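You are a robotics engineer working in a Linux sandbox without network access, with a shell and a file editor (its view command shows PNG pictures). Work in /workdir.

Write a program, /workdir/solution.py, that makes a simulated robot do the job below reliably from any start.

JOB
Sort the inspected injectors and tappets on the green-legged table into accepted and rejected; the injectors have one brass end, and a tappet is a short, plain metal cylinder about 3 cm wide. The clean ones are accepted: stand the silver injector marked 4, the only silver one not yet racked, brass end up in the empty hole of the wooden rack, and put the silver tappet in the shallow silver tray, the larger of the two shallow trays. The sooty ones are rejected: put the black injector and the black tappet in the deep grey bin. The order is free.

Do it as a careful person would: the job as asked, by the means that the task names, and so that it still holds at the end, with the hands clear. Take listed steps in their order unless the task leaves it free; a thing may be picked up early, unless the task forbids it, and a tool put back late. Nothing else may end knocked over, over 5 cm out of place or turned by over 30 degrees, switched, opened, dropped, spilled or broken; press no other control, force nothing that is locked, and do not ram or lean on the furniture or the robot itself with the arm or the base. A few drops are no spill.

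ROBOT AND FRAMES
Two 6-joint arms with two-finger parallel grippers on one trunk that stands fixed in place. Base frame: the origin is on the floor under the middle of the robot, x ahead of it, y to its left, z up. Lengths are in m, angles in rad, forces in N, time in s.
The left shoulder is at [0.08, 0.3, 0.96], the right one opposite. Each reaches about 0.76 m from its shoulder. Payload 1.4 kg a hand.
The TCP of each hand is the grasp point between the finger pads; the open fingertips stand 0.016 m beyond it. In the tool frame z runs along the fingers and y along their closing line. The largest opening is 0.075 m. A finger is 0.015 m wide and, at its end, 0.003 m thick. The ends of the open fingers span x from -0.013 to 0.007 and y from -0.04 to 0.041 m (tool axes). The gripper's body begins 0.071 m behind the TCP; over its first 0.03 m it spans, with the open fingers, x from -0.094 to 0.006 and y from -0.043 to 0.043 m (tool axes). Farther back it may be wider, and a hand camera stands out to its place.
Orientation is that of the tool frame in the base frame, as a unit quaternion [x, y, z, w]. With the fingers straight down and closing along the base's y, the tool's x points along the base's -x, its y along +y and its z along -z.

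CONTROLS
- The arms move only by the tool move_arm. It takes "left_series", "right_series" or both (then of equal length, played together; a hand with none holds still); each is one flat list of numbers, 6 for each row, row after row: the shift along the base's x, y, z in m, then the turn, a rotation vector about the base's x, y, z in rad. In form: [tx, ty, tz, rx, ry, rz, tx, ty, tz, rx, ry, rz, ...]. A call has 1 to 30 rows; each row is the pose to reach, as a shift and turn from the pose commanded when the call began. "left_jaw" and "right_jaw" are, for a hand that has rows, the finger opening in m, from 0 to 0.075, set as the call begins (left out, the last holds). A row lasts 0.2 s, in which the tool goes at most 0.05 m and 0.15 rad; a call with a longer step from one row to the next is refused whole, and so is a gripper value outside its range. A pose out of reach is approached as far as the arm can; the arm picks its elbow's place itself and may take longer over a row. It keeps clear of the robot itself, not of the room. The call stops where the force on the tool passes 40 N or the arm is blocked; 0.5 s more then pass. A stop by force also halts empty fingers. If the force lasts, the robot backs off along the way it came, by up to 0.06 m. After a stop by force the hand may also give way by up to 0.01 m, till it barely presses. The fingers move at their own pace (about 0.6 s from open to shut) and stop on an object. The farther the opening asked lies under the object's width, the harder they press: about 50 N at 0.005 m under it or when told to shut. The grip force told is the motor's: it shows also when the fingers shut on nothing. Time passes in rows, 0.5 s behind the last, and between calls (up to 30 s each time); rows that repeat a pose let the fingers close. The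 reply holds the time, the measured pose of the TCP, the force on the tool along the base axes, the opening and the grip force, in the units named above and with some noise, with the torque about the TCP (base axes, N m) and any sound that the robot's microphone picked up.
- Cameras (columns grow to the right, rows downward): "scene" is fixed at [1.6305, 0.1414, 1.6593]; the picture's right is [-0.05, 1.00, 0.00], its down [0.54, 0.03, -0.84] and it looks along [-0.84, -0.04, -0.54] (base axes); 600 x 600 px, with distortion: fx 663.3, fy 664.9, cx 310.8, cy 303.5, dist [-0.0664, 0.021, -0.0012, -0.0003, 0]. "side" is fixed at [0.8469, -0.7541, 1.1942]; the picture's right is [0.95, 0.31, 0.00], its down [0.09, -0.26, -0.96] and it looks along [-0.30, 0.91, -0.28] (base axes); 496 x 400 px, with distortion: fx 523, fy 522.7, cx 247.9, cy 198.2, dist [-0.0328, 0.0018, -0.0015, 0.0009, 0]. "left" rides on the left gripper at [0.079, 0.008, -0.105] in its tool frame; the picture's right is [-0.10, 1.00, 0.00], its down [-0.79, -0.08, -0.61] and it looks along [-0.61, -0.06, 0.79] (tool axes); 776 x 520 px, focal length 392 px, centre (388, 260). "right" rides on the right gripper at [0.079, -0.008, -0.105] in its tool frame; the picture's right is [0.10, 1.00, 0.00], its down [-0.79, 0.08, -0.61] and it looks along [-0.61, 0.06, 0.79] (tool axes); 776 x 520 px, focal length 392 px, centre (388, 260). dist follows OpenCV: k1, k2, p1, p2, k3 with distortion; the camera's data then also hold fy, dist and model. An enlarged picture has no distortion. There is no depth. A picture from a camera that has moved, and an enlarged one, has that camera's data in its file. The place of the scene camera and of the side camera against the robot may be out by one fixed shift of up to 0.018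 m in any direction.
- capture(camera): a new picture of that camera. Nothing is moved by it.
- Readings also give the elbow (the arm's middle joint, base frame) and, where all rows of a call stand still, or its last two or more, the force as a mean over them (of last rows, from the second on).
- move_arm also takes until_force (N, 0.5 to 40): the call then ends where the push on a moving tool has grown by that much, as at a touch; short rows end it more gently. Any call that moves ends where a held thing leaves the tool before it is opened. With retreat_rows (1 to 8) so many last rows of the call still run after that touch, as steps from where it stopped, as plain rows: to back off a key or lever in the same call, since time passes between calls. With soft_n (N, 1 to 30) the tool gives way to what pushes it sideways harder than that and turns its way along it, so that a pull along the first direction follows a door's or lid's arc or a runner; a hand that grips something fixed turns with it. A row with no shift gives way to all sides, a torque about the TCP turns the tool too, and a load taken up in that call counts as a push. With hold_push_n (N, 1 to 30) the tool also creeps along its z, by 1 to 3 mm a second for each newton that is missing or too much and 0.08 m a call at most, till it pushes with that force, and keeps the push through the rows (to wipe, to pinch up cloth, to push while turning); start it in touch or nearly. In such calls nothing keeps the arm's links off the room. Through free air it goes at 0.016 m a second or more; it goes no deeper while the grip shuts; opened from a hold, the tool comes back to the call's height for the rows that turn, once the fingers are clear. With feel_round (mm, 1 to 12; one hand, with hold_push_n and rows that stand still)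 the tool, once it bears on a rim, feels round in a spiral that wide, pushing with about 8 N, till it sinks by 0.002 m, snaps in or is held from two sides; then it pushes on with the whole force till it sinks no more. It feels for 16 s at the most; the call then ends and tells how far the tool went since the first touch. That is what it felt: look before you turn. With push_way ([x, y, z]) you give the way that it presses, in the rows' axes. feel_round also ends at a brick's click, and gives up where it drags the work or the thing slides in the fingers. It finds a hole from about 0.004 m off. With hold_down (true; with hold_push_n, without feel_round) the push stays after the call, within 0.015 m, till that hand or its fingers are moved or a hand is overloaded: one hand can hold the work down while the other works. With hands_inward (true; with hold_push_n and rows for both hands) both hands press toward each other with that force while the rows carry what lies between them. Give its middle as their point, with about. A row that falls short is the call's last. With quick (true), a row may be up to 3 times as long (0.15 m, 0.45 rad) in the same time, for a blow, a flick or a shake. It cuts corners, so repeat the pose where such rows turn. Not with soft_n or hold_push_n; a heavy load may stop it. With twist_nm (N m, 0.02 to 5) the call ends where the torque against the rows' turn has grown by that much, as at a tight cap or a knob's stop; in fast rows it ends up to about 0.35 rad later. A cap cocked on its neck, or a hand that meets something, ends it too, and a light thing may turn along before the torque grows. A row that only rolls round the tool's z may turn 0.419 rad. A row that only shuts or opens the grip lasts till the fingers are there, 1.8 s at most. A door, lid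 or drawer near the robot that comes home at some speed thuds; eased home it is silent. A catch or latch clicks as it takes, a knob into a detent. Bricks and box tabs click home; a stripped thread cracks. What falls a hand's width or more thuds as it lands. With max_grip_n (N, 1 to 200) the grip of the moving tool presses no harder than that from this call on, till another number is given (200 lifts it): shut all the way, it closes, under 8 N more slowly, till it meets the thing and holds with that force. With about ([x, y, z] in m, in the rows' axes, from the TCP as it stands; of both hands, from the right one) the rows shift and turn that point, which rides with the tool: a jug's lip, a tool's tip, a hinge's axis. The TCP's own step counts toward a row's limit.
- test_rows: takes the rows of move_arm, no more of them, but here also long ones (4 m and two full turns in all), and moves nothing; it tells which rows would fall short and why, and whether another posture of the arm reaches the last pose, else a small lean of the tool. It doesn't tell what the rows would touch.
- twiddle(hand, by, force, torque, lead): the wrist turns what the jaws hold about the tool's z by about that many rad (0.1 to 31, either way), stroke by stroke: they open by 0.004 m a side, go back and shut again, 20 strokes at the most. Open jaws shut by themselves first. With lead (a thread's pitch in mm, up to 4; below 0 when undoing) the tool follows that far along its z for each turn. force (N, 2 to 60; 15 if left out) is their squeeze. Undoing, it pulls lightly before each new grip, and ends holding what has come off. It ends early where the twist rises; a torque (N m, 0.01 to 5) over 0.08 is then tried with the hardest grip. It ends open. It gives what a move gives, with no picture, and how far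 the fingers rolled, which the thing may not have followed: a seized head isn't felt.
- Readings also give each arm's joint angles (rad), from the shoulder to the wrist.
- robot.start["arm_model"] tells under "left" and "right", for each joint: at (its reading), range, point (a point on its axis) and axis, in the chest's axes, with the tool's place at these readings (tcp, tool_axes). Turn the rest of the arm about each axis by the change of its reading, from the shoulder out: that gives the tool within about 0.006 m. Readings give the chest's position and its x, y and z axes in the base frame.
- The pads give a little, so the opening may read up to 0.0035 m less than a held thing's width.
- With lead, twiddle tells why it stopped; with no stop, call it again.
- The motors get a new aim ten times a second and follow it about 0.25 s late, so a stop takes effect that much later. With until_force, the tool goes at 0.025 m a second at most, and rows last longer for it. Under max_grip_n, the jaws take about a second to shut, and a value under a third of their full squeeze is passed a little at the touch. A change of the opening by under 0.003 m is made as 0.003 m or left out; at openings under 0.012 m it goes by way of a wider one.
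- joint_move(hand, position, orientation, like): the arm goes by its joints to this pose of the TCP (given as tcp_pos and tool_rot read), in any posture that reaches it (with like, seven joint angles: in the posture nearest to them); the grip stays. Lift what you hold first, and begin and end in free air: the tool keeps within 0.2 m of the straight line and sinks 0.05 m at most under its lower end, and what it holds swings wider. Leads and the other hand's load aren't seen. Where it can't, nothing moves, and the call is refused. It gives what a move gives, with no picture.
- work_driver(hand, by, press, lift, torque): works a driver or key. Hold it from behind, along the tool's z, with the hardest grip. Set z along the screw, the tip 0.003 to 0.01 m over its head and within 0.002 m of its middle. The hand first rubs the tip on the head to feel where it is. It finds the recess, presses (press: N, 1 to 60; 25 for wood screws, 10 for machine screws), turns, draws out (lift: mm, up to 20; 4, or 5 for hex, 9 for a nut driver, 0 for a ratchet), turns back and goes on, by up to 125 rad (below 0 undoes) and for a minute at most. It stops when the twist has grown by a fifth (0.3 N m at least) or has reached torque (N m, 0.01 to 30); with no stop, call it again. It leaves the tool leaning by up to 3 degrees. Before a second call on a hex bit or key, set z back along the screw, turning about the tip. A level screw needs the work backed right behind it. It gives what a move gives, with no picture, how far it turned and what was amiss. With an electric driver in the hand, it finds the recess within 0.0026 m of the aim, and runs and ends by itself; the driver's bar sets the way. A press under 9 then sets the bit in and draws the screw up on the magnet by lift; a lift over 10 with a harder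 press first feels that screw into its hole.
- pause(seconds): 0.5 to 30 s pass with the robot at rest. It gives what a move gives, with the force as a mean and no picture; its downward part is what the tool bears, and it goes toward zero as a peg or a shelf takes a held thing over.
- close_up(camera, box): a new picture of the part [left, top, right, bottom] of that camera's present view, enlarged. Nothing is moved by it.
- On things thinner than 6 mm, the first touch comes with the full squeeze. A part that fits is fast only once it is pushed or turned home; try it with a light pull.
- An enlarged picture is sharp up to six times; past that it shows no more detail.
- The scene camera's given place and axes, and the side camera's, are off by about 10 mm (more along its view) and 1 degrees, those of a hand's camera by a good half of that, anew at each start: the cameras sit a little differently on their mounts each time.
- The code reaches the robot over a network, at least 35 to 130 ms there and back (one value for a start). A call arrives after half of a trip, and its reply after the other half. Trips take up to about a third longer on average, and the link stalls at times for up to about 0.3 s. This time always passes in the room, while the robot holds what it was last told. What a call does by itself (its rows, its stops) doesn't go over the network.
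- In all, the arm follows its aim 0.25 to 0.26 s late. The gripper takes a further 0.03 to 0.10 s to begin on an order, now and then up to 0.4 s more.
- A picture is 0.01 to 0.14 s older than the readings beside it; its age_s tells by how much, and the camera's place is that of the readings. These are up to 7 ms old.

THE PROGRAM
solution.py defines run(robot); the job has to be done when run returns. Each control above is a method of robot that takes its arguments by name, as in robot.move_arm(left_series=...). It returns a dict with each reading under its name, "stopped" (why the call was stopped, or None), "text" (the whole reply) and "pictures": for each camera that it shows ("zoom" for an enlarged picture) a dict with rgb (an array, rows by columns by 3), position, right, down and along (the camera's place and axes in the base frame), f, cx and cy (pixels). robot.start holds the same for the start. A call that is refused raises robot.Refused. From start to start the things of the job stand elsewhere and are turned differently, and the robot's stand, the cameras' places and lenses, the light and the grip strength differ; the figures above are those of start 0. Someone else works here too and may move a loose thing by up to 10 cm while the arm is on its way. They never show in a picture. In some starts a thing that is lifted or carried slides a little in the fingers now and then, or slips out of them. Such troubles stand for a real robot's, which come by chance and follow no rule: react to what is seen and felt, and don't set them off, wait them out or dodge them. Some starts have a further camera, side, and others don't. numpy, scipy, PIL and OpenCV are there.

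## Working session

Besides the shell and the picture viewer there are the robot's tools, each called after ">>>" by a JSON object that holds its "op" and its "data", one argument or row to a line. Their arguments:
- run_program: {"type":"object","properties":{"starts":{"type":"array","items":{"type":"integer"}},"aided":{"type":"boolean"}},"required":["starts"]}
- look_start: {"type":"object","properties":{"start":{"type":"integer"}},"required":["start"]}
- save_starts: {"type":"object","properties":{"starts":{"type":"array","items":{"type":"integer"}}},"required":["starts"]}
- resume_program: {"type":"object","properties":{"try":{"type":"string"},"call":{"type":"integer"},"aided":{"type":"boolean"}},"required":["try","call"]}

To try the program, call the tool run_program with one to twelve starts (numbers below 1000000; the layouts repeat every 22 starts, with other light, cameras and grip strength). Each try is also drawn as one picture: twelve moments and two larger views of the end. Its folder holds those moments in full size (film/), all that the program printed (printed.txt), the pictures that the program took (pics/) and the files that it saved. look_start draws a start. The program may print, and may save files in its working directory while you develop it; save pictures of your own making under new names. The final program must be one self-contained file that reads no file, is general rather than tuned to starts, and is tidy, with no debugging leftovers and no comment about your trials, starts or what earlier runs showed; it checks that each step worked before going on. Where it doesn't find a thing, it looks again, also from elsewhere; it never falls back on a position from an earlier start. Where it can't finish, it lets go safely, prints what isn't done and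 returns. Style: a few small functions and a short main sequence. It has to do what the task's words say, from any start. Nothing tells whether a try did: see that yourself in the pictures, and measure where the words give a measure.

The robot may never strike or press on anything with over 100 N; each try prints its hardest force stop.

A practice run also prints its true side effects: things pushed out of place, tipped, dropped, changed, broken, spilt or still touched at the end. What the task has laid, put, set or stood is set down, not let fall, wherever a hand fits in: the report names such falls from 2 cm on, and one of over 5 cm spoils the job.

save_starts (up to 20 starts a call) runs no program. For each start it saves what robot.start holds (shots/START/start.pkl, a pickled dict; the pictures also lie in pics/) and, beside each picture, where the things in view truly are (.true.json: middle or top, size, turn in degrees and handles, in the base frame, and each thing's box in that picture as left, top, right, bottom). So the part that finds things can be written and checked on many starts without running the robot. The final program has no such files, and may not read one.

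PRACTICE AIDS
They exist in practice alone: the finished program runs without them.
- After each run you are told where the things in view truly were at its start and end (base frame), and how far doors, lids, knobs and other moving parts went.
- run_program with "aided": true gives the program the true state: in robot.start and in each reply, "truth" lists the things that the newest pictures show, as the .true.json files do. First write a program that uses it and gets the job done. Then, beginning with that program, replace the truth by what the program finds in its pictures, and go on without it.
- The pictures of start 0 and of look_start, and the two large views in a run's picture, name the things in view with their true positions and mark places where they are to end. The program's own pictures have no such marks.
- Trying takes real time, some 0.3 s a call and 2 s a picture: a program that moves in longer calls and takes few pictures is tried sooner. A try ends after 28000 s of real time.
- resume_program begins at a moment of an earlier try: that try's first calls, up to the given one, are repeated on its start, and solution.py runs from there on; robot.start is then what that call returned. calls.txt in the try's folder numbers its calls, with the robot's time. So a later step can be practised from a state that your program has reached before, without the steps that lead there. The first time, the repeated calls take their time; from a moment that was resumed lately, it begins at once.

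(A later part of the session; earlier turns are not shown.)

```bash
cd /workdir && wc -l src/*.py dev/*.py && cat src/a_shapes.py src/b_vision.py
```

```text
  182 src/a_shapes.py
  155 src/b_vision.py
   60 src/c_search.py
  107 src/d_hand.py
  104 src/e_world.py
  121 src/f_plan.py
  129 src/g_job.py
   28 dev/a1.py
    9 dev/a2.py
   55 dev/base.py
   14 dev/c1.py
   26 dev/d1.py
   34 dev/e1.py
   13 dev/hook.py
   45 dev/kin.py
   25 dev/lib.py
   15 dev/mont.py
   24 dev/p1.py
   12 dev/p2.py
   13 dev/r1.py
    6 dev/s1.py
   15 dev/s2.py
   27 dev/shapefit.py
   50 dev/show.py
   26 dev/t1.py
   30 dev/t2.py
   37 dev/t3.py
   22 dev/t4.py
   17 dev/tab.py
   10 dev/tab2.py
   44 dev/tail.py
    8 dev/v1.py
   10 dev/v2.py
 1473 total
import copy
import itertools

import cv2
import numpy as np
from scipy.spatial.transform import Rotation

TABLE_Z = 0.85
UP = np.array([0.0, 0.0, 1.0])


# ---------------------------------------------------------------- geometry

def turn(vectors):
    vectors = np.asarray(vectors, float)
    return Rotation.from_rotvec(vectors.reshape(-1, 3)).as_matrix().reshape(vectors.shape[:-1] + (3, 3))


def unit(v):
    return v / (np.linalg.norm(v, axis=-1, keepdims=True) + 1e-12)


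def grid(*axes):
    return np.stack(np.meshgrid(*axes, indexing="ij"), -1).reshape(-1, len(axes))


def pose(position=(0, 0, 0), rotation=np.eye(3)):
    """A 4 x 4 pose, or a stack of them."""
    position, rotation = np.asarray(position, float), np.asarray(rotation)
    out = np.zeros(np.broadcast_shapes(position.shape[:-1], rotation.shape[:-2]) + (4, 4))
    out[..., :3, :3], out[..., :3, 3], out[..., 3, 3] = rotation, position, 1
    return out


def spun(axis, degrees):
    """Poses that are only turned, about axis 0, 1 or 2."""
    return pose(rotation=turn(np.radians(degrees)[..., None] * np.eye(3)[axis]))


def apply(frame, points):
    return points @ np.swapaxes(frame[..., :3, :3], -1, -2) + frame[..., None, :3, 3]


def nudged(frame, step):
    """The frame shifted by step[:3] and turned about its own origin by step[3:]."""
    return pose(frame[..., :3, 3] + step[..., :3], turn(step[..., 3:]) @ frame[..., :3, :3])


def step_between(a, b):
    twist = Rotation.from_matrix(b[..., :3, :3] @ a[:3, :3].T).as_rotvec()
    return np.concatenate([b[..., :3, 3] - a[:3, 3], twist], -1)


def raised(frame, height):
    return pose(np.multiply.outer(height, UP)) @ frame


def backed(frame, distance):
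    return frame @ pose(np.multiply.outer(distance, -UP))


def swing(a, b):
    """The shortest turn that takes direction a to direction b."""
    axis = np.cross(a, b)
    return turn(unit(axis) * np.arctan2(np.linalg.norm(axis), a @ b))


def carried(frame, old, new):
    """The frame taken along by a round part whose middle and axis go from one pose to another."""
    return pose(new[:3, 3], swing(old[:3, 2], new[:3, 2])) @ pose(-old[:3, 3]) @ frame


def apart(a, b):
    """How far the middles of two poses lie apart, with the angle between their axes counted at 5 cm."""
    return np.linalg.norm(a[:3, 3] - b[:3, 3]) + 0.05 * np.linalg.norm(a[:3, 2] - b[:3, 2])


def spread(millimetres, degrees):
    """How far a pose may be off, along and about the three axes."""
    return np.r_[np.ones(3) * millimetres / 1000, np.radians(np.ones(3) * degrees)]


# ---------------------------------------------------------------- shapes (drawn in mm)

class Solid:
    """A convex body between two rings of corners, with its faces and edges."""

    def __init__(self, ring0, ring1, colour, drawn=True):
        a, b = np.array(ring0) / 1000, np.array(ring1) / 1000
        a2, b2, n = np.roll(a, -1, 0), np.roll(b, -1, 0), len(a)
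        self.corners, self.colour, self.drawn = np.r_[a, b], colour, drawn
        self.centre = self.corners.mean(0)
        on_face = np.r_[a, a[:1], b[:1]]
        normals = unit(np.r_[np.cross(a2 - a, b - a), [np.cross(r[1] - r[0], r[2] - r[0]) for r in (a, b)]])
        self.normals = normals * np.sign(((on_face - self.centre) * normals).sum(1))[:, None]
        self.offsets = (self.normals * on_face).sum(1)
        k = np.arange(n)
        self.edges = np.stack([np.r_[a, b, a], np.r_[a2, b2, b]], 1)
        self.faces = np.stack([np.r_[k, k, k], np.r_[[n] * n, [n + 1] * n, (k - 1) % n]], 1)
        self.sharp = self.normals[self.faces].prod(1).sum(1) < 0.7

    def seen_edges(self, eye):
        front = (self.normals @ eye > self.offsets)[self.faces].sum(1)
        return self.edges[self.drawn & ((front == 1) | (front == 2) & self.sharp)]

    def hides(self, eye, points):
        a = self.normals @ eye - self.offsets + 4e-4
        b = points @ self.normals.T - self.offsets + 4e-4
        t = a / (a - b + 1e-12)
        enter = np.where(a > 0, np.where(b < 0, t, 2), 0).max(1)
        return enter < np.where((a <= 0) & (b > 0), t, 1).min(1)


def rod(radius, z0, z1, colour, x=0, sides=20):
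    a = np.arange(sides) * 2 * np.pi / sides
    return Solid(*[np.c_[x + radius * np.sin(a), radius * np.cos(a), np.full(sides, z)] for z in (z0, z1)], colour)


def oblong(xs, ys, z):
    return [(xs[i], ys[j], z) for i, j in ((0, 0), (1, 0), (1, 1), (0, 1))]


def box(xs, ys, zs, colour="dark"):
    return Solid(oblong(xs, ys, zs[0]), oblong(xs, ys, zs[1]), colour)


def open_box(x, y, height, wall, floor):
    sides = [((s * x, s * (x - wall)), (-y, y)) for s in (-1, 1)] + [((-x, x), (s * y, s * (y - wall))) for s in (-1, 1)]
    return [box((-x, x), (-y, y), (0, floor), "grey")] + [box(*side, (0, height), "grey") for side in sides]


def injector(colour, x=0, z=0):
    """Nozzle, body, hexagon and brass end, about the middle of the hexagon."""
    return [rod(4.25, z - 69, z - 44, "dark", x), rod(10.3, z - 44, z - 9, colour, x),
            rod(15.6, z - 9, z + 9, colour, x, sides=6), rod(6.8, z + 9, z + 36, "warm", x)]


def rack():
    """A plate with four tubes; the one at x = 72 is empty."""
    solids = [box((-100, 100), (-29, 29), (0, 6), "warm"), rod(12.5, 49, 50.5, "warm", 72)]
    solids += [rod(21.5, 6, 50, "warm", x) for x in (-72, -24, 24, 72)]
    return solids + [s for x in (-72, -24, 24) for s in injector("steel", x, 75)]


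def fingers(opening):
    """The fingers in the tool frame; only the edges of their outline are drawn."""
    solids, half = [], opening * 500
    for s in (-1, 1):
        tip, middle, root = (oblong(xs, (s * half, s * (half + thick)), z) for xs, thick, z in
                             (((-5.6, 6.3), 2.6, 16), ((-26.9, 6.9), 7, -11.4), ((-41.4, 7.6), 20.3, -45)))
        solids += [Solid(tip, middle, "dark", np.isin(range(12), (0, 1, 2, 3, 8, 10, 11))),
                   Solid(middle, root, "dark", np.isin(range(12), (8, 10, 11)))]
    return solids


def corners(solids):
    return np.concatenate([s.corners for s in solids])


def edge_dots(solids, gap=0.009):
    edges = np.concatenate([s.edges for s in solids])
    dots = np.concatenate([np.linspace(a, b, int(np.linalg.norm(b - a) / gap) + 2) for a, b in edges])
    return dots[np.unique((dots / 0.004).round(), axis=0, return_index=True)[1]]


def hand_dots(opening):
    """Dots on the gripper's outside in the tool frame: fingers, their roots, palm, motor, camera and its stalk."""
    out = opening * 500 + 22
    roots = Solid(oblong((-42, 8), (-out, out), -45), oblong((-92, 12), (-out, out), -60), "dark")
    return edge_dots(fingers(opening) + [roots, box((-94, 8), (-45, 45), (-100, -71)), rod(32, -190, -100, "dark", -44, 8),
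                                         box((71, 95), (-19, 19), (-124, -100)), box((8, 71), (-8, 8), (-116, -106))])


SHAPES = {
    "rack": rack(),
    "bin": open_box(80, 100, 70, 3, 6),
    "tray": open_box(110, 75, 22, 2, 2),
    "silver injector": injector("steel"),
    "black injector": injector("dark"),
    "silver tappet": [rod(15.4, *zs, "steel") for zs in ((-12.3, -1.9), (-1.9, 0.8), (0.8, 12.3))],
    "black tappet": [rod(15.4, -12.3, 12.3, "dark")],
}


# ---------------------------------------------------------------- pictures

def soft(x):
    return 0.5 + 0.5 * np.tanh(x)


class View:
    """A hand camera's picture. frame is the camera's pose; near holds the bodies that ride with it."""

    def __init__(self, camera, picture):
        axes = np.array([picture["right"], picture["down"], picture["along"]]).T
        self.camera, self.frame = camera, pose(picture["position"], Rotation.from_matrix(axes).as_matrix())
        self.f, self.middle = picture["f"], np.array([picture["cx"], picture["cy"]]) - 0.5
        above_palm = picture["rgb"][:375].astype(np.float32)
        r, g, b = np.moveaxis(np.log(cv2.GaussianBlur(above_palm, (0, 0), 0.8) + 20), 2, 0)
        self.tones = np.dstack([(r + g + b) / 3, 2 * (r - b), 2 * (r - g)])
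        self.size = np.array(r.shape[::-1])
        self.near = []
        dx, dy = (cv2.Sobel(self.tones, -1, *k, scale=1 / 8) for k in ((1, 0), (0, 1)))
        xx, xy, yy = (dx * dx).sum(2), (dx * dy).sum(2), (dy * dy).sum(2)
        self.grain = 0.012 + 1.5 * np.sqrt(np.median((xx + yy)[:200]))
        clear, angle = (xx + yy) / (xx + yy + self.grain ** 2), np.arctan2(2 * xy, xx - yy)
        self.edges = np.float32([clear * np.maximum(np.cos(angle - k * np.pi / 4), 0) ** 2 for k in range(8)])

    def project(self, points):
        local = (points - self.frame[:3, 3]) @ self.frame[:3, :3]
        return local[..., :2] / np.maximum(local[..., 2:], 0.01) * self.f + self.middle

    def cells(self, points):
        """The rows and columns that show the points."""
        pixels = np.clip(self.project(points).round(), 0, self.size - 1).astype(int)
        return pixels[..., 1], pixels[..., 0]

    def shows(self, points, bodies):
        """Which points lie in the picture with none of the (solids, pose) bodies before them."""
        pixels = self.project(points)
        seen = ((pixels > 3) & (pixels < self.size - 4)).all(-1)
        for solids, frame in bodies + [(solids, self.frame @ frame) for solids, frame in self.near]:
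            back = np.linalg.inv(frame)
            eye, local = (back @ self.frame)[:3, 3], apply(back, points)
            for solid in solids:
                seen[seen] = ~solid.hides(eye, local[seen])
        return seen

    def outline(self, bodies, others=(), spacing=4.0):
        """Points along the bodies' visible edges, their normals in the picture, and whose they are."""
        edges = [apply(frame, np.concatenate([s.seen_edges((np.linalg.inv(frame) @ self.frame)[:3, 3]) for s in solids]))
                 for solids, frame in bodies]
        owner = np.repeat(np.arange(len(edges)), [len(e) for e in edges])
        edges = np.concatenate(edges)
        along = np.diff(np.clip(self.project(edges), -500, 1300), axis=1)[:, 0]
        total = np.r_[0, np.cumsum(np.linalg.norm(along, axis=1) + 1e-6)]
        where = np.interp(np.arange(spacing / 2, total[-1], spacing), total, np.arange(len(total)))
        k = where.astype(int)
        ways = edges[k, 1] - edges[k, 0]
        points = edges[k, 0] + (where - k)[:, None] * ways
        normals = unit(self.project(points + 1e-3 * ways) - self.project(points))[:, ::-1] * [1, -1]
        seen = self.shows(points, [*bodies, *others])
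        return points[seen], normals[seen], owner[k][seen]

    def nearest_edges(self, pixels, normals, reach):
        """For each pixel: how far along its normal the nearest clear edge lies, and how clear it is."""
        steps = np.arange(-reach - 1, reach + 1.01, 0.5)
        lines = pixels[:, None] + steps[:, None] * normals[:, None]
        side = 1.2 * normals[:, None, ::-1] * [1, -1]
        tones = sum(cv2.remap(self.tones, np.float32(lines + k * side), None, cv2.INTER_LINEAR,
                              borderMode=cv2.BORDER_REPLICATE) for k in (-1, 0, 1)) / 3
        slope = np.linalg.norm(tones[:, 2:] - tones[:, :-2], axis=2)
        left, mid, right, steps = slope[:, :-2], slope[:, 1:-1], slope[:, 2:], steps[2:-2]
        clear = np.where((mid > left) & (mid >= right), mid / (mid + 2 * self.grain), 0)
        pick = np.arange(len(pixels)), (clear * np.exp(-(steps / reach) ** 2)).argmax(1)
        fine = 0.25 * (right - left)[pick] / np.maximum((2 * mid - left - right)[pick], 1e-6)
        return steps[pick[1]] + np.clip(fine, -0.25, 0.25), clear[pick]


def directions(normals):
    return np.round(np.arctan2(normals[:, 1], normals[:, 0]) * 8 / np.pi).astype(int) % 8


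def blurred(maps, width):
    return np.array([cv2.GaussianBlur(m, (0, 0), width) for m in maps])


def best_guess(view, points, normals, flow, wide):
    """Of many trials within the uncertainty, the step that lays the points best on the edges."""
    pick = np.linspace(0, len(points) - 1, 250).astype(int)
    pixels, way, flow = view.project(points[pick]), directions(normals[pick]), flow[pick]
    _, sizes, axes = np.linalg.svd(flow.reshape(500, -1) / 16, full_matrices=False)
    flow, widths = flow @ axes[:6].T, np.minimum(1.3, wide / (sizes[:6] + 1e-6))
    random, best = np.random.default_rng(0), np.zeros((1, 6))
    for scale in (1, 0.4, 0.15):
        blur = np.clip(0.6 * scale * (widths * sizes[:6]).max(), 1, 4)
        steps = np.r_[best, random.choice(best, 2000) + scale * widths * random.normal(size=(2000, 6))]
        columns, rows = np.clip(pixels + np.moveaxis(flow @ steps.T, 2, 0) + 0.5, 0, view.size - 1).astype(int).T
        score = blurred(view.edges, blur)[way[:, None], rows, columns].mean(0)
        best = steps[np.argsort(0.002 * (steps ** 2).sum(1) - score)[:12]]
    return best[0] @ axes[:6]


class Belief:
    """The poses of cameras and things, with their joint uncertainty."""

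    def __init__(self, shapes):
        self.shapes, self.poses, self.cov = shapes, {}, np.zeros((0, 0))

    def bodies(self, names):
        return [(self.shapes[name], self.poses[name]) for name in names]

    def put(self, name, frame, slack, rigid=False):
        """Set a pose anew; or, if rigid, let its error ride along to the new pose and grow by the slack."""
        if name not in self.poses:
            self.poses, self.cov = {**self.poses, name: frame}, np.pad(self.cov, (0, 6))
        part = 6 * list(self.poses).index(name) + np.arange(6)
        carry = np.eye(len(self.cov))
        carry[np.ix_(part, part)] = np.kron(np.eye(2), frame[:3, :3] @ self.poses[name][:3, :3].T) * rigid
        self.poses, self.cov = {**self.poses, name: frame}, carry @ self.cov @ carry.T
        self.cov[part, part] += slack ** 2 + 1e-12

    def flow(self, view, points, owners):
        """How each point's pixel moves with a step of each pose."""
        pixels = view.project(points)
        pull = np.stack([view.project(points + 1e-5 * e) - pixels for e in np.eye(3)], 2) / 1e-5
        return np.dstack([np.dstack([pull, np.cross((points - frame[:3, 3])[:, None], pull)])
                          * (-1 if name == view.camera else (owners == name)[:, None, None])
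                          for name, frame in self.poses.items()])

    def fit(self, view, names, others=(), wide=30):
        """A new belief whose named things lie on the picture's edges, and for each of these
        the share of its visible outline that meets an edge and that outline's length."""
        new, root = copy.copy(self), np.linalg.cholesky(self.cov)
        start, gone = np.array(list(self.poses.values())), np.zeros(len(root))
        for reach in (None, 6, 4, 3, 2, 2):
            view.frame = new.poses[view.camera]
            points, normals, owner = view.outline(new.bodies(names), others)
            if len(points) < 10:
                return self, {name: (0, 0) for name in names}
            flow = new.flow(view, points, np.array(names)[owner]) @ root
            if reach is None:
                gone = best_guess(view, points, normals, flow, wide)
            else:
                slope = (flow * normals[..., None]).sum(1)
                miss, clear = view.nearest_edges(view.project(points), normals, reach)
                miss = miss + slope @ gone
                for width in reach / np.arange(1, 5):
                    weighted = slope.T * (clear / (1 + ((miss - slope @ gone) / width) ** 2)) ** 2 / (2 + reach)
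                    firmness = weighted @ slope + np.eye(len(gone))
                    gone = np.linalg.solve(firmness, weighted @ miss)
            new.poses = dict(zip(self.poses, nudged(start, (root @ gone).reshape(-1, 6))))
        new.cov = root @ np.linalg.solve(firmness, root.T)
        met = view.edges[(directions(normals), *view.cells(points))] * (abs(miss - slope @ gone) < 1.5)
        view.frame = new.poses[view.camera]
        return new, {name: (met[owner == k].sum() / max(1, (owner == k).sum()), (owner == k).sum())
                     for k, name in enumerate(names)}
```

```bash
cd /workdir && cat src/c_search.py src/d_hand.py src/e_world.py
```

```text
# ---------------------------------------------------------------- finding a thing in a picture

YAWS = spun(2, np.arange(0, 360, 7.5))
STANDING_INJECTOR = raised(spun(2, [0, 20, 40]), 0.069)
LYING_INJECTOR = raised(YAWS @ spun(1, 85.2), 0.0141)
TAPPET_RESTS = [raised(YAWS[:1], 0.0123), raised(YAWS[:24:2] @ spun(1, 90), 0.0154)]
RESTS = {  # how a thing is to be expected, and how else it can come to rest
    "rack": [YAWS], "bin": [YAWS[:24]], "tray": [YAWS[:24]],
    "silver injector": [STANDING_INJECTOR, LYING_INJECTOR], "black injector": [LYING_INJECTOR, STANDING_INJECTOR],
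    "black tappet": TAPPET_RESTS, "silver tappet": TAPPET_RESTS,
}
WORK_AREA = grid(np.arange(0.48, 0.8, 0.07), np.arange(-0.56, 0.57, 0.07), [TABLE_Z])


def evidence(view, known):
    """Maps of how much each pixel is like each colour, and of the edges that no known body explains."""
    table = grid(np.arange(0.54, 0.8, 0.01), np.arange(-0.5, 0.5, 0.01), [TABLE_Z])
    table = view.tones[view.cells(table[view.shows(table, known)])]
    light, warmth, _ = np.moveaxis(view.tones - np.median(table if len(table) > 20 else view.tones[0], 0), 2, 0)
    warm, cool = soft((warmth - 0.3) / 0.15), soft((-warmth - 0.12) / 0.12)
    dark = soft((-light - 0.4) / 0.2) * (1 - warm)
    dull = np.maximum(cool, soft((-light - 0.25) / 0.2) * (1 - warm))
    colours = {"warm": warm, "dark": dark, "grey": dull, "steel": dull}
    for solids, frame in view.near:
        for solid in solids:
            hull = cv2.convexHull(view.project(apply(view.frame @ frame, solid.corners)).astype(np.int32))
            for likeness in colours.values():
                cv2.fillConvexPoly(likeness, hull, 0.3)
    explained = known + [(solids, view.frame @ frame) for solids, frame in view.near]
    points, normals, _ = view.outline(explained, spacing=1)
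    taken = np.zeros(view.edges.shape, np.uint8)
    for offset in (-1, 0, 1):
        taken[((directions(normals) + offset) % 8, *view.cells(points))] = 1
    return colours, view.edges * [1 - cv2.dilate(t, np.ones((5, 5))) for t in taken]


def colour_scores(view, colours, solids, frames):
    probes = [(s.colour, (s.centre + corner) / 2) for s in solids for corner in s.corners[::len(s.corners) // 8]]
    probes = probes[::len(probes) // 24 + 1]
    rows, columns = view.cells(apply(frames, np.array([point for _, point in probes])))
    return np.mean([colours[colour][rows[..., k], columns[..., k]] for k, (colour, _) in enumerate(probes)], 0)


def proposals(view, solids, rests, colours, edges):
    """The poses on the table at which the shape's colours and edges best meet the picture."""
    large = np.ptp(solids[0].corners) > 0.1
    steps = np.arange(-0.035, 0.035, 0.005 if large else 0.0025)
    shifts, edges, found = grid(steps, steps, [0]), blurred(edges, 3 if large else 1.6), []
    pixels = view.project(WORK_AREA)
    for spot, rest in itertools.product(WORK_AREA[((pixels > -80) & (pixels < view.size + 80)).all(1)], rests):
        frame = pose(spot) @ rest
        colour = colour_scores(view, colours, solids, pose(frame[:3, 3] + shifts, frame[:3, :3]))
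        likely = colour > 0.55
        points, normals, _ = view.outline([(solids, frame)], spacing=9 if large else 4) if likely.any() else ([], 0, 0)
        if len(points) > 8:
            score = colour[likely] * edges[(directions(normals), *view.cells(points + shifts[likely, None]))].mean(1)
            found.append((score.max(), pose(shifts[likely][score.argmax()]) @ frame))
    return [frame for _, frame in sorted(found, key=lambda f: -f[0])[:6]]


# ---------------------------------------------------------------- a hand

def tool_turn(heading, pitch, roll=0):
    """The tool's orientation, from degrees: pitch 0 points the fingers down, 90 along the heading."""
    return spun(2, heading) @ spun(1, -np.asarray(pitch)) @ spun(1, 180) @ spun(2, roll)


class Hand:
    """One arm. Its poses are true ones, as its camera shows them; the motors' readings differ a little."""

    def __init__(self, world, side):
        self.world, self.robot, self.side = world, world.robot, side
        self.sign = 1 if side == "left" else -1
        self.base = np.array([0.06, 0.3 * self.sign, 0.96])
        self.held = self.hold = None
        self.reading, self.opening = self.parse(self.robot.start)
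        self.mount = self.find_mount(self.robot.start["pictures"][side])
        world.belief.put(side, self.reading @ self.mount, spread(7, 2.5))

    def parse(self, reply):
        rotation = Rotation.from_quat(reply[self.side + "_tool_rot"]).as_matrix()
        return pose(reply[self.side + "_tcp_pos"], rotation), reply[self.side + "_gripper_width"]

    def find_mount(self, picture):
        """Where the camera really sits on the tool, from how it sees the fingers."""
        view, belief = View(self.side, picture), Belief({"fingers": fingers(self.opening)})
        belief.put(self.side, np.linalg.inv(self.reading) @ view.frame, spread(6, 1))
        belief.put("fingers", pose(), spread(0, 0))
        return belief.fit(view, ["fingers"])[0].poses[self.side]

    @property
    def frame(self):
        return self.world.belief.poses[self.side] @ np.linalg.inv(self.mount)

    def load(self):
        """Dots on the held part, in the tool frame."""
        return apply(self.hold, edge_dots(SHAPES[self.held])) if self.held else np.zeros((0, 3))

    def as_read(self, frames):
        return frames @ np.linalg.inv(self.frame) @ self.reading

    def outward(self, frames):
        return unit((frames[..., :3, 3] - self.base) * [1, 1, 0])

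    def reach(self, frames):
        """The room that the joints have left at these poses: 1 is ample, below 0 is out of reach."""
        frames = self.as_read(frames)
        wrist = frames @ pose((-0.044, 0, -0.166))
        out, x, z = self.outward(wrist), frames[..., :3, 0], frames[..., :3, 2]
        across = np.cross(UP, out)
        link = unit(z - (z * across).sum(-1, keepdims=True) * across)
        span = wrist[..., :3, 3] - 0.074 * link - self.base - 0.02 * out
        length = np.linalg.norm(span, axis=-1)
        forearm = np.arctan2(span[..., 2], (span * out).sum(-1)) - np.arccos(np.minimum(length / 0.516, 1))
        bend = forearm - np.arctan2(link[..., 2], (link * out).sum(-1)) - 0.24
        zero = np.cross(across, link)
        roll = np.arctan2((np.cross(zero, x) * z).sum(-1), (zero * x).sum(-1))
        return np.min([(0.512 - length) / 0.025, (1.5 - abs(bend)) / 0.2, (2.0 - abs(roll)) / 0.3,
                       (0.85 - abs((z * across).sum(-1))) / 0.2], 0)

    def leaned(self, frames):
        """The poses with the fingers leant outward just as far as reaching them needs."""
        leans = np.radians(np.arange(0, 50, 1.0))[:, None, None] * np.cross(self.outward(frames), UP)
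        options = nudged(frames, np.concatenate([0 * leans, leans], -1))
        return options[np.minimum(self.reach(options), 0).argmax(0), np.arange(len(frames))]

    def path(self, start, goal, speed=0.025):
        """Rows from one pose to another that start and end gently and keep the wrist from winding up."""
        neutral = tool_turn(0, 35)
        ends = step_between(neutral, np.array([start, goal]))
        steps = step_between(neutral, self.leaned(nudged(neutral, np.linspace(*ends, 30))))
        steps[0] = ends[0]
        way = np.r_[0, np.cumsum(np.linalg.norm(np.diff(steps, axis=0) * [1, 1, 1, 0.3, 0.3, 0.3], axis=1) + 1e-9)]
        when = 0.5 - 0.5 * np.cos(np.linspace(0, np.pi, int(1.6 * way[-1] / speed) + 3)[1:])
        return nudged(neutral, np.stack([np.interp(when * way[-1], way, s) for s in steps.T], 1))

    def send(self, steps, **options):
        """One call of move_arm; the belief follows the new reading."""
        reply = self.robot.move_arm(**{self.side + "_series": np.ravel(steps).tolist()}, **options)
        before, (self.reading, self.opening) = self.reading, self.parse(reply)
        shift, twist = np.linalg.norm(step_between(before, self.reading).reshape(2, 3), axis=1)
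        camera = self.reading @ np.linalg.inv(before) @ self.world.belief.poses[self.side]
        drift = spread(0.3 + 15 * shift + 2 * twist, 0.1 + 2 * shift + 0.8 * twist)
        self.world.belief.put(self.side, camera, drift, rigid=True)
        if self.held and self.opening < 0.012:
            self.world.lose(self)
            raise Setback("the part slipped out of the fingers")
        if reply["stopped"]:
            raise Setback(f"the {self.side} arm was stopped: {reply['stopped']}")

    def go(self, goal, speed=0.025):
        last, rows = self.reading, self.as_read(self.path(self.frame, goal, speed))
        for k in range(0, len(rows), 30):
            self.send(step_between(last, rows[k:k + 30]))
            last = rows[k:k + 30][-1]

    def settle(self, goal, within=0.0015, speed=0.012, tries=4):
        """Go there, and make up for what the soft joints fall short."""
        for _ in range(tries):
            self.go(goal, speed)
            if np.linalg.norm(step_between(self.frame, goal)[:3]) < within:
                break

    def grip(self, opening):
        self.send(np.zeros((5, 6)), **{self.side + "_jaw": float(np.clip(opening, 0, 0.075))})


# ---------------------------------------------------------------- what is where

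CONTAINERS = ("rack", "bin", "tray")
TARGETS = {"silver injector": "rack", "black injector": "bin", "black tappet": "bin", "silver tappet": "tray"}


class Setback(Exception):
    """A step did not work out."""


class World:
    """Keeps track of the things with the hands' cameras. A thing is missing until seen, and when it has gone."""

    def __init__(self, robot):
        self.robot, self.belief, self.missing = robot, Belief(SHAPES), set(SHAPES)
        self.hands = [Hand(self, "right"), Hand(self, "left")]

    def __getitem__(self, name):
        return self.belief.poses[name]

    def things(self):
        """What has a place on the table, sure or not."""
        return [n for n in SHAPES if n in self.belief.poses and n not in [hand.held for hand in self.hands]]

    def let_go(self, hand):
        self.belief.put(hand.held, hand.frame @ hand.hold, spread(4, 8))
        hand.held = None

    def lose(self, hand):
        self.missing.add(hand.held)
        self.let_go(hand)

    def look(self, hand, wide=False):
        """Take a picture, correct the belief by it and search it for what is missing. Returns what it shows."""
        view = View(hand.side, self.robot.capture(camera=hand.side)["pictures"][hand.side])
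        unmount = np.linalg.inv(hand.mount)
        view.near = [(fingers(hand.opening), unmount)]
        if hand.held:
            self.check_hold(view, hand)
            view.near.append((SHAPES[hand.held], unmount @ hand.hold))
        view.frame = self[hand.side]
        seen = self.track(view) if self.things() else set()
        for name in RESTS:
            if name in self.missing and (name in CONTAINERS or self.missing.isdisjoint(CONTAINERS)):
                seen |= self.search(view, name, np.concatenate(RESTS[name][:1 + wide]))
        return seen

    def check_hold(self, view, hand):
        """Measure how the held part sits between the pads."""
        belief = Belief(SHAPES)
        belief.put(hand.side, hand.mount, spread(0, 0))
        belief.put(hand.held, hand.hold, spread((2.5, 0.7, 2.5), (2, 4, 2)))
        belief, scores = belief.fit(view, [hand.held])
        if scores[hand.held][0] > 0.25:
            hand.hold = belief.poses[hand.held]

    def track(self, view):
        names = self.things()
        for name in names:
            self.belief.put(name, self[name], spread((0.3, 0.3, 0.05), (0.02, 0.02, 0.2 if name in CONTAINERS else 2)), True)
        belief, scores = self.belief.fit(view, names)
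        gone = {n for n in names if scores[n][0] < 0.25 and scores[n][1] > (150 if n in CONTAINERS else 25)}
        seen = {n for n in names if scores[n][0] > 0.35 and scores[n][1] > 20}
        if gone:
            rest = [n for n in names if n not in gone]
            belief = self.belief.fit(view, rest)[0] if rest else self.belief
        self.belief, self.missing = belief, (self.missing | gone) - seen
        return seen

    def search(self, view, name, rests):
        view.frame = self[view.camera]
        others = [n for n in self.things() if n not in self.missing]
        known, solids = self.belief.bodies(others), SHAPES[name]
        colours, edges = evidence(view, known)
        best, best_score = None, 0.42
        for frame in proposals(view, solids, rests, colours, edges):
            belief = copy.copy(self.belief)
            belief.put(name, frame, spread((15, 15, 0.5), (0.3, 0.3, 10)))
            belief, scores = belief.fit(view, [name], known, 6 if name in CONTAINERS else 2)
            frame = belief.poses[name]
            dots = apply(frame, edge_dots(solids))
            score = scores[name][0] * np.sqrt(view.shows(dots, known).mean())
            score *= soft((colour_scores(view, colours, solids, frame) - 0.35) / 0.1)
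            if score > best_score and self.relief(0.008, others)(frame[:3, 3]) < 0:
                best, best_score = belief, score
        if best is None:
            return set()
        self.belief = best
        self.missing.remove(name)
        return {name}

    def relief(self, margin, names):
        """A function that tells how far points lie under the named things' tops, grown by the margin."""
        def cell(points):
            return np.clip((points[..., :2] - [0.25, -0.7]) / 0.002 + 0.5, 0, 699).astype(np.int32)

        tops = np.zeros((700, 700), np.float32)
        solids = [apply(self[n], s.corners) for n in names for s in SHAPES[n][n in ("bin", "tray"):]]
        for points in sorted(solids, key=lambda p: p[:, 2].max()):
            cv2.fillConvexPoly(tops, cv2.convexHull(cell(points)), points[:, 2].max() + margin)
        tops = cv2.dilate(tops, cv2.getStructuringElement(cv2.MORPH_ELLIPSE, (int(margin / 0.002) * 2 + 1,) * 2))
        return lambda points: tops.T[tuple(np.moveaxis(cell(points), -1, 0))] - points[..., 2]
```

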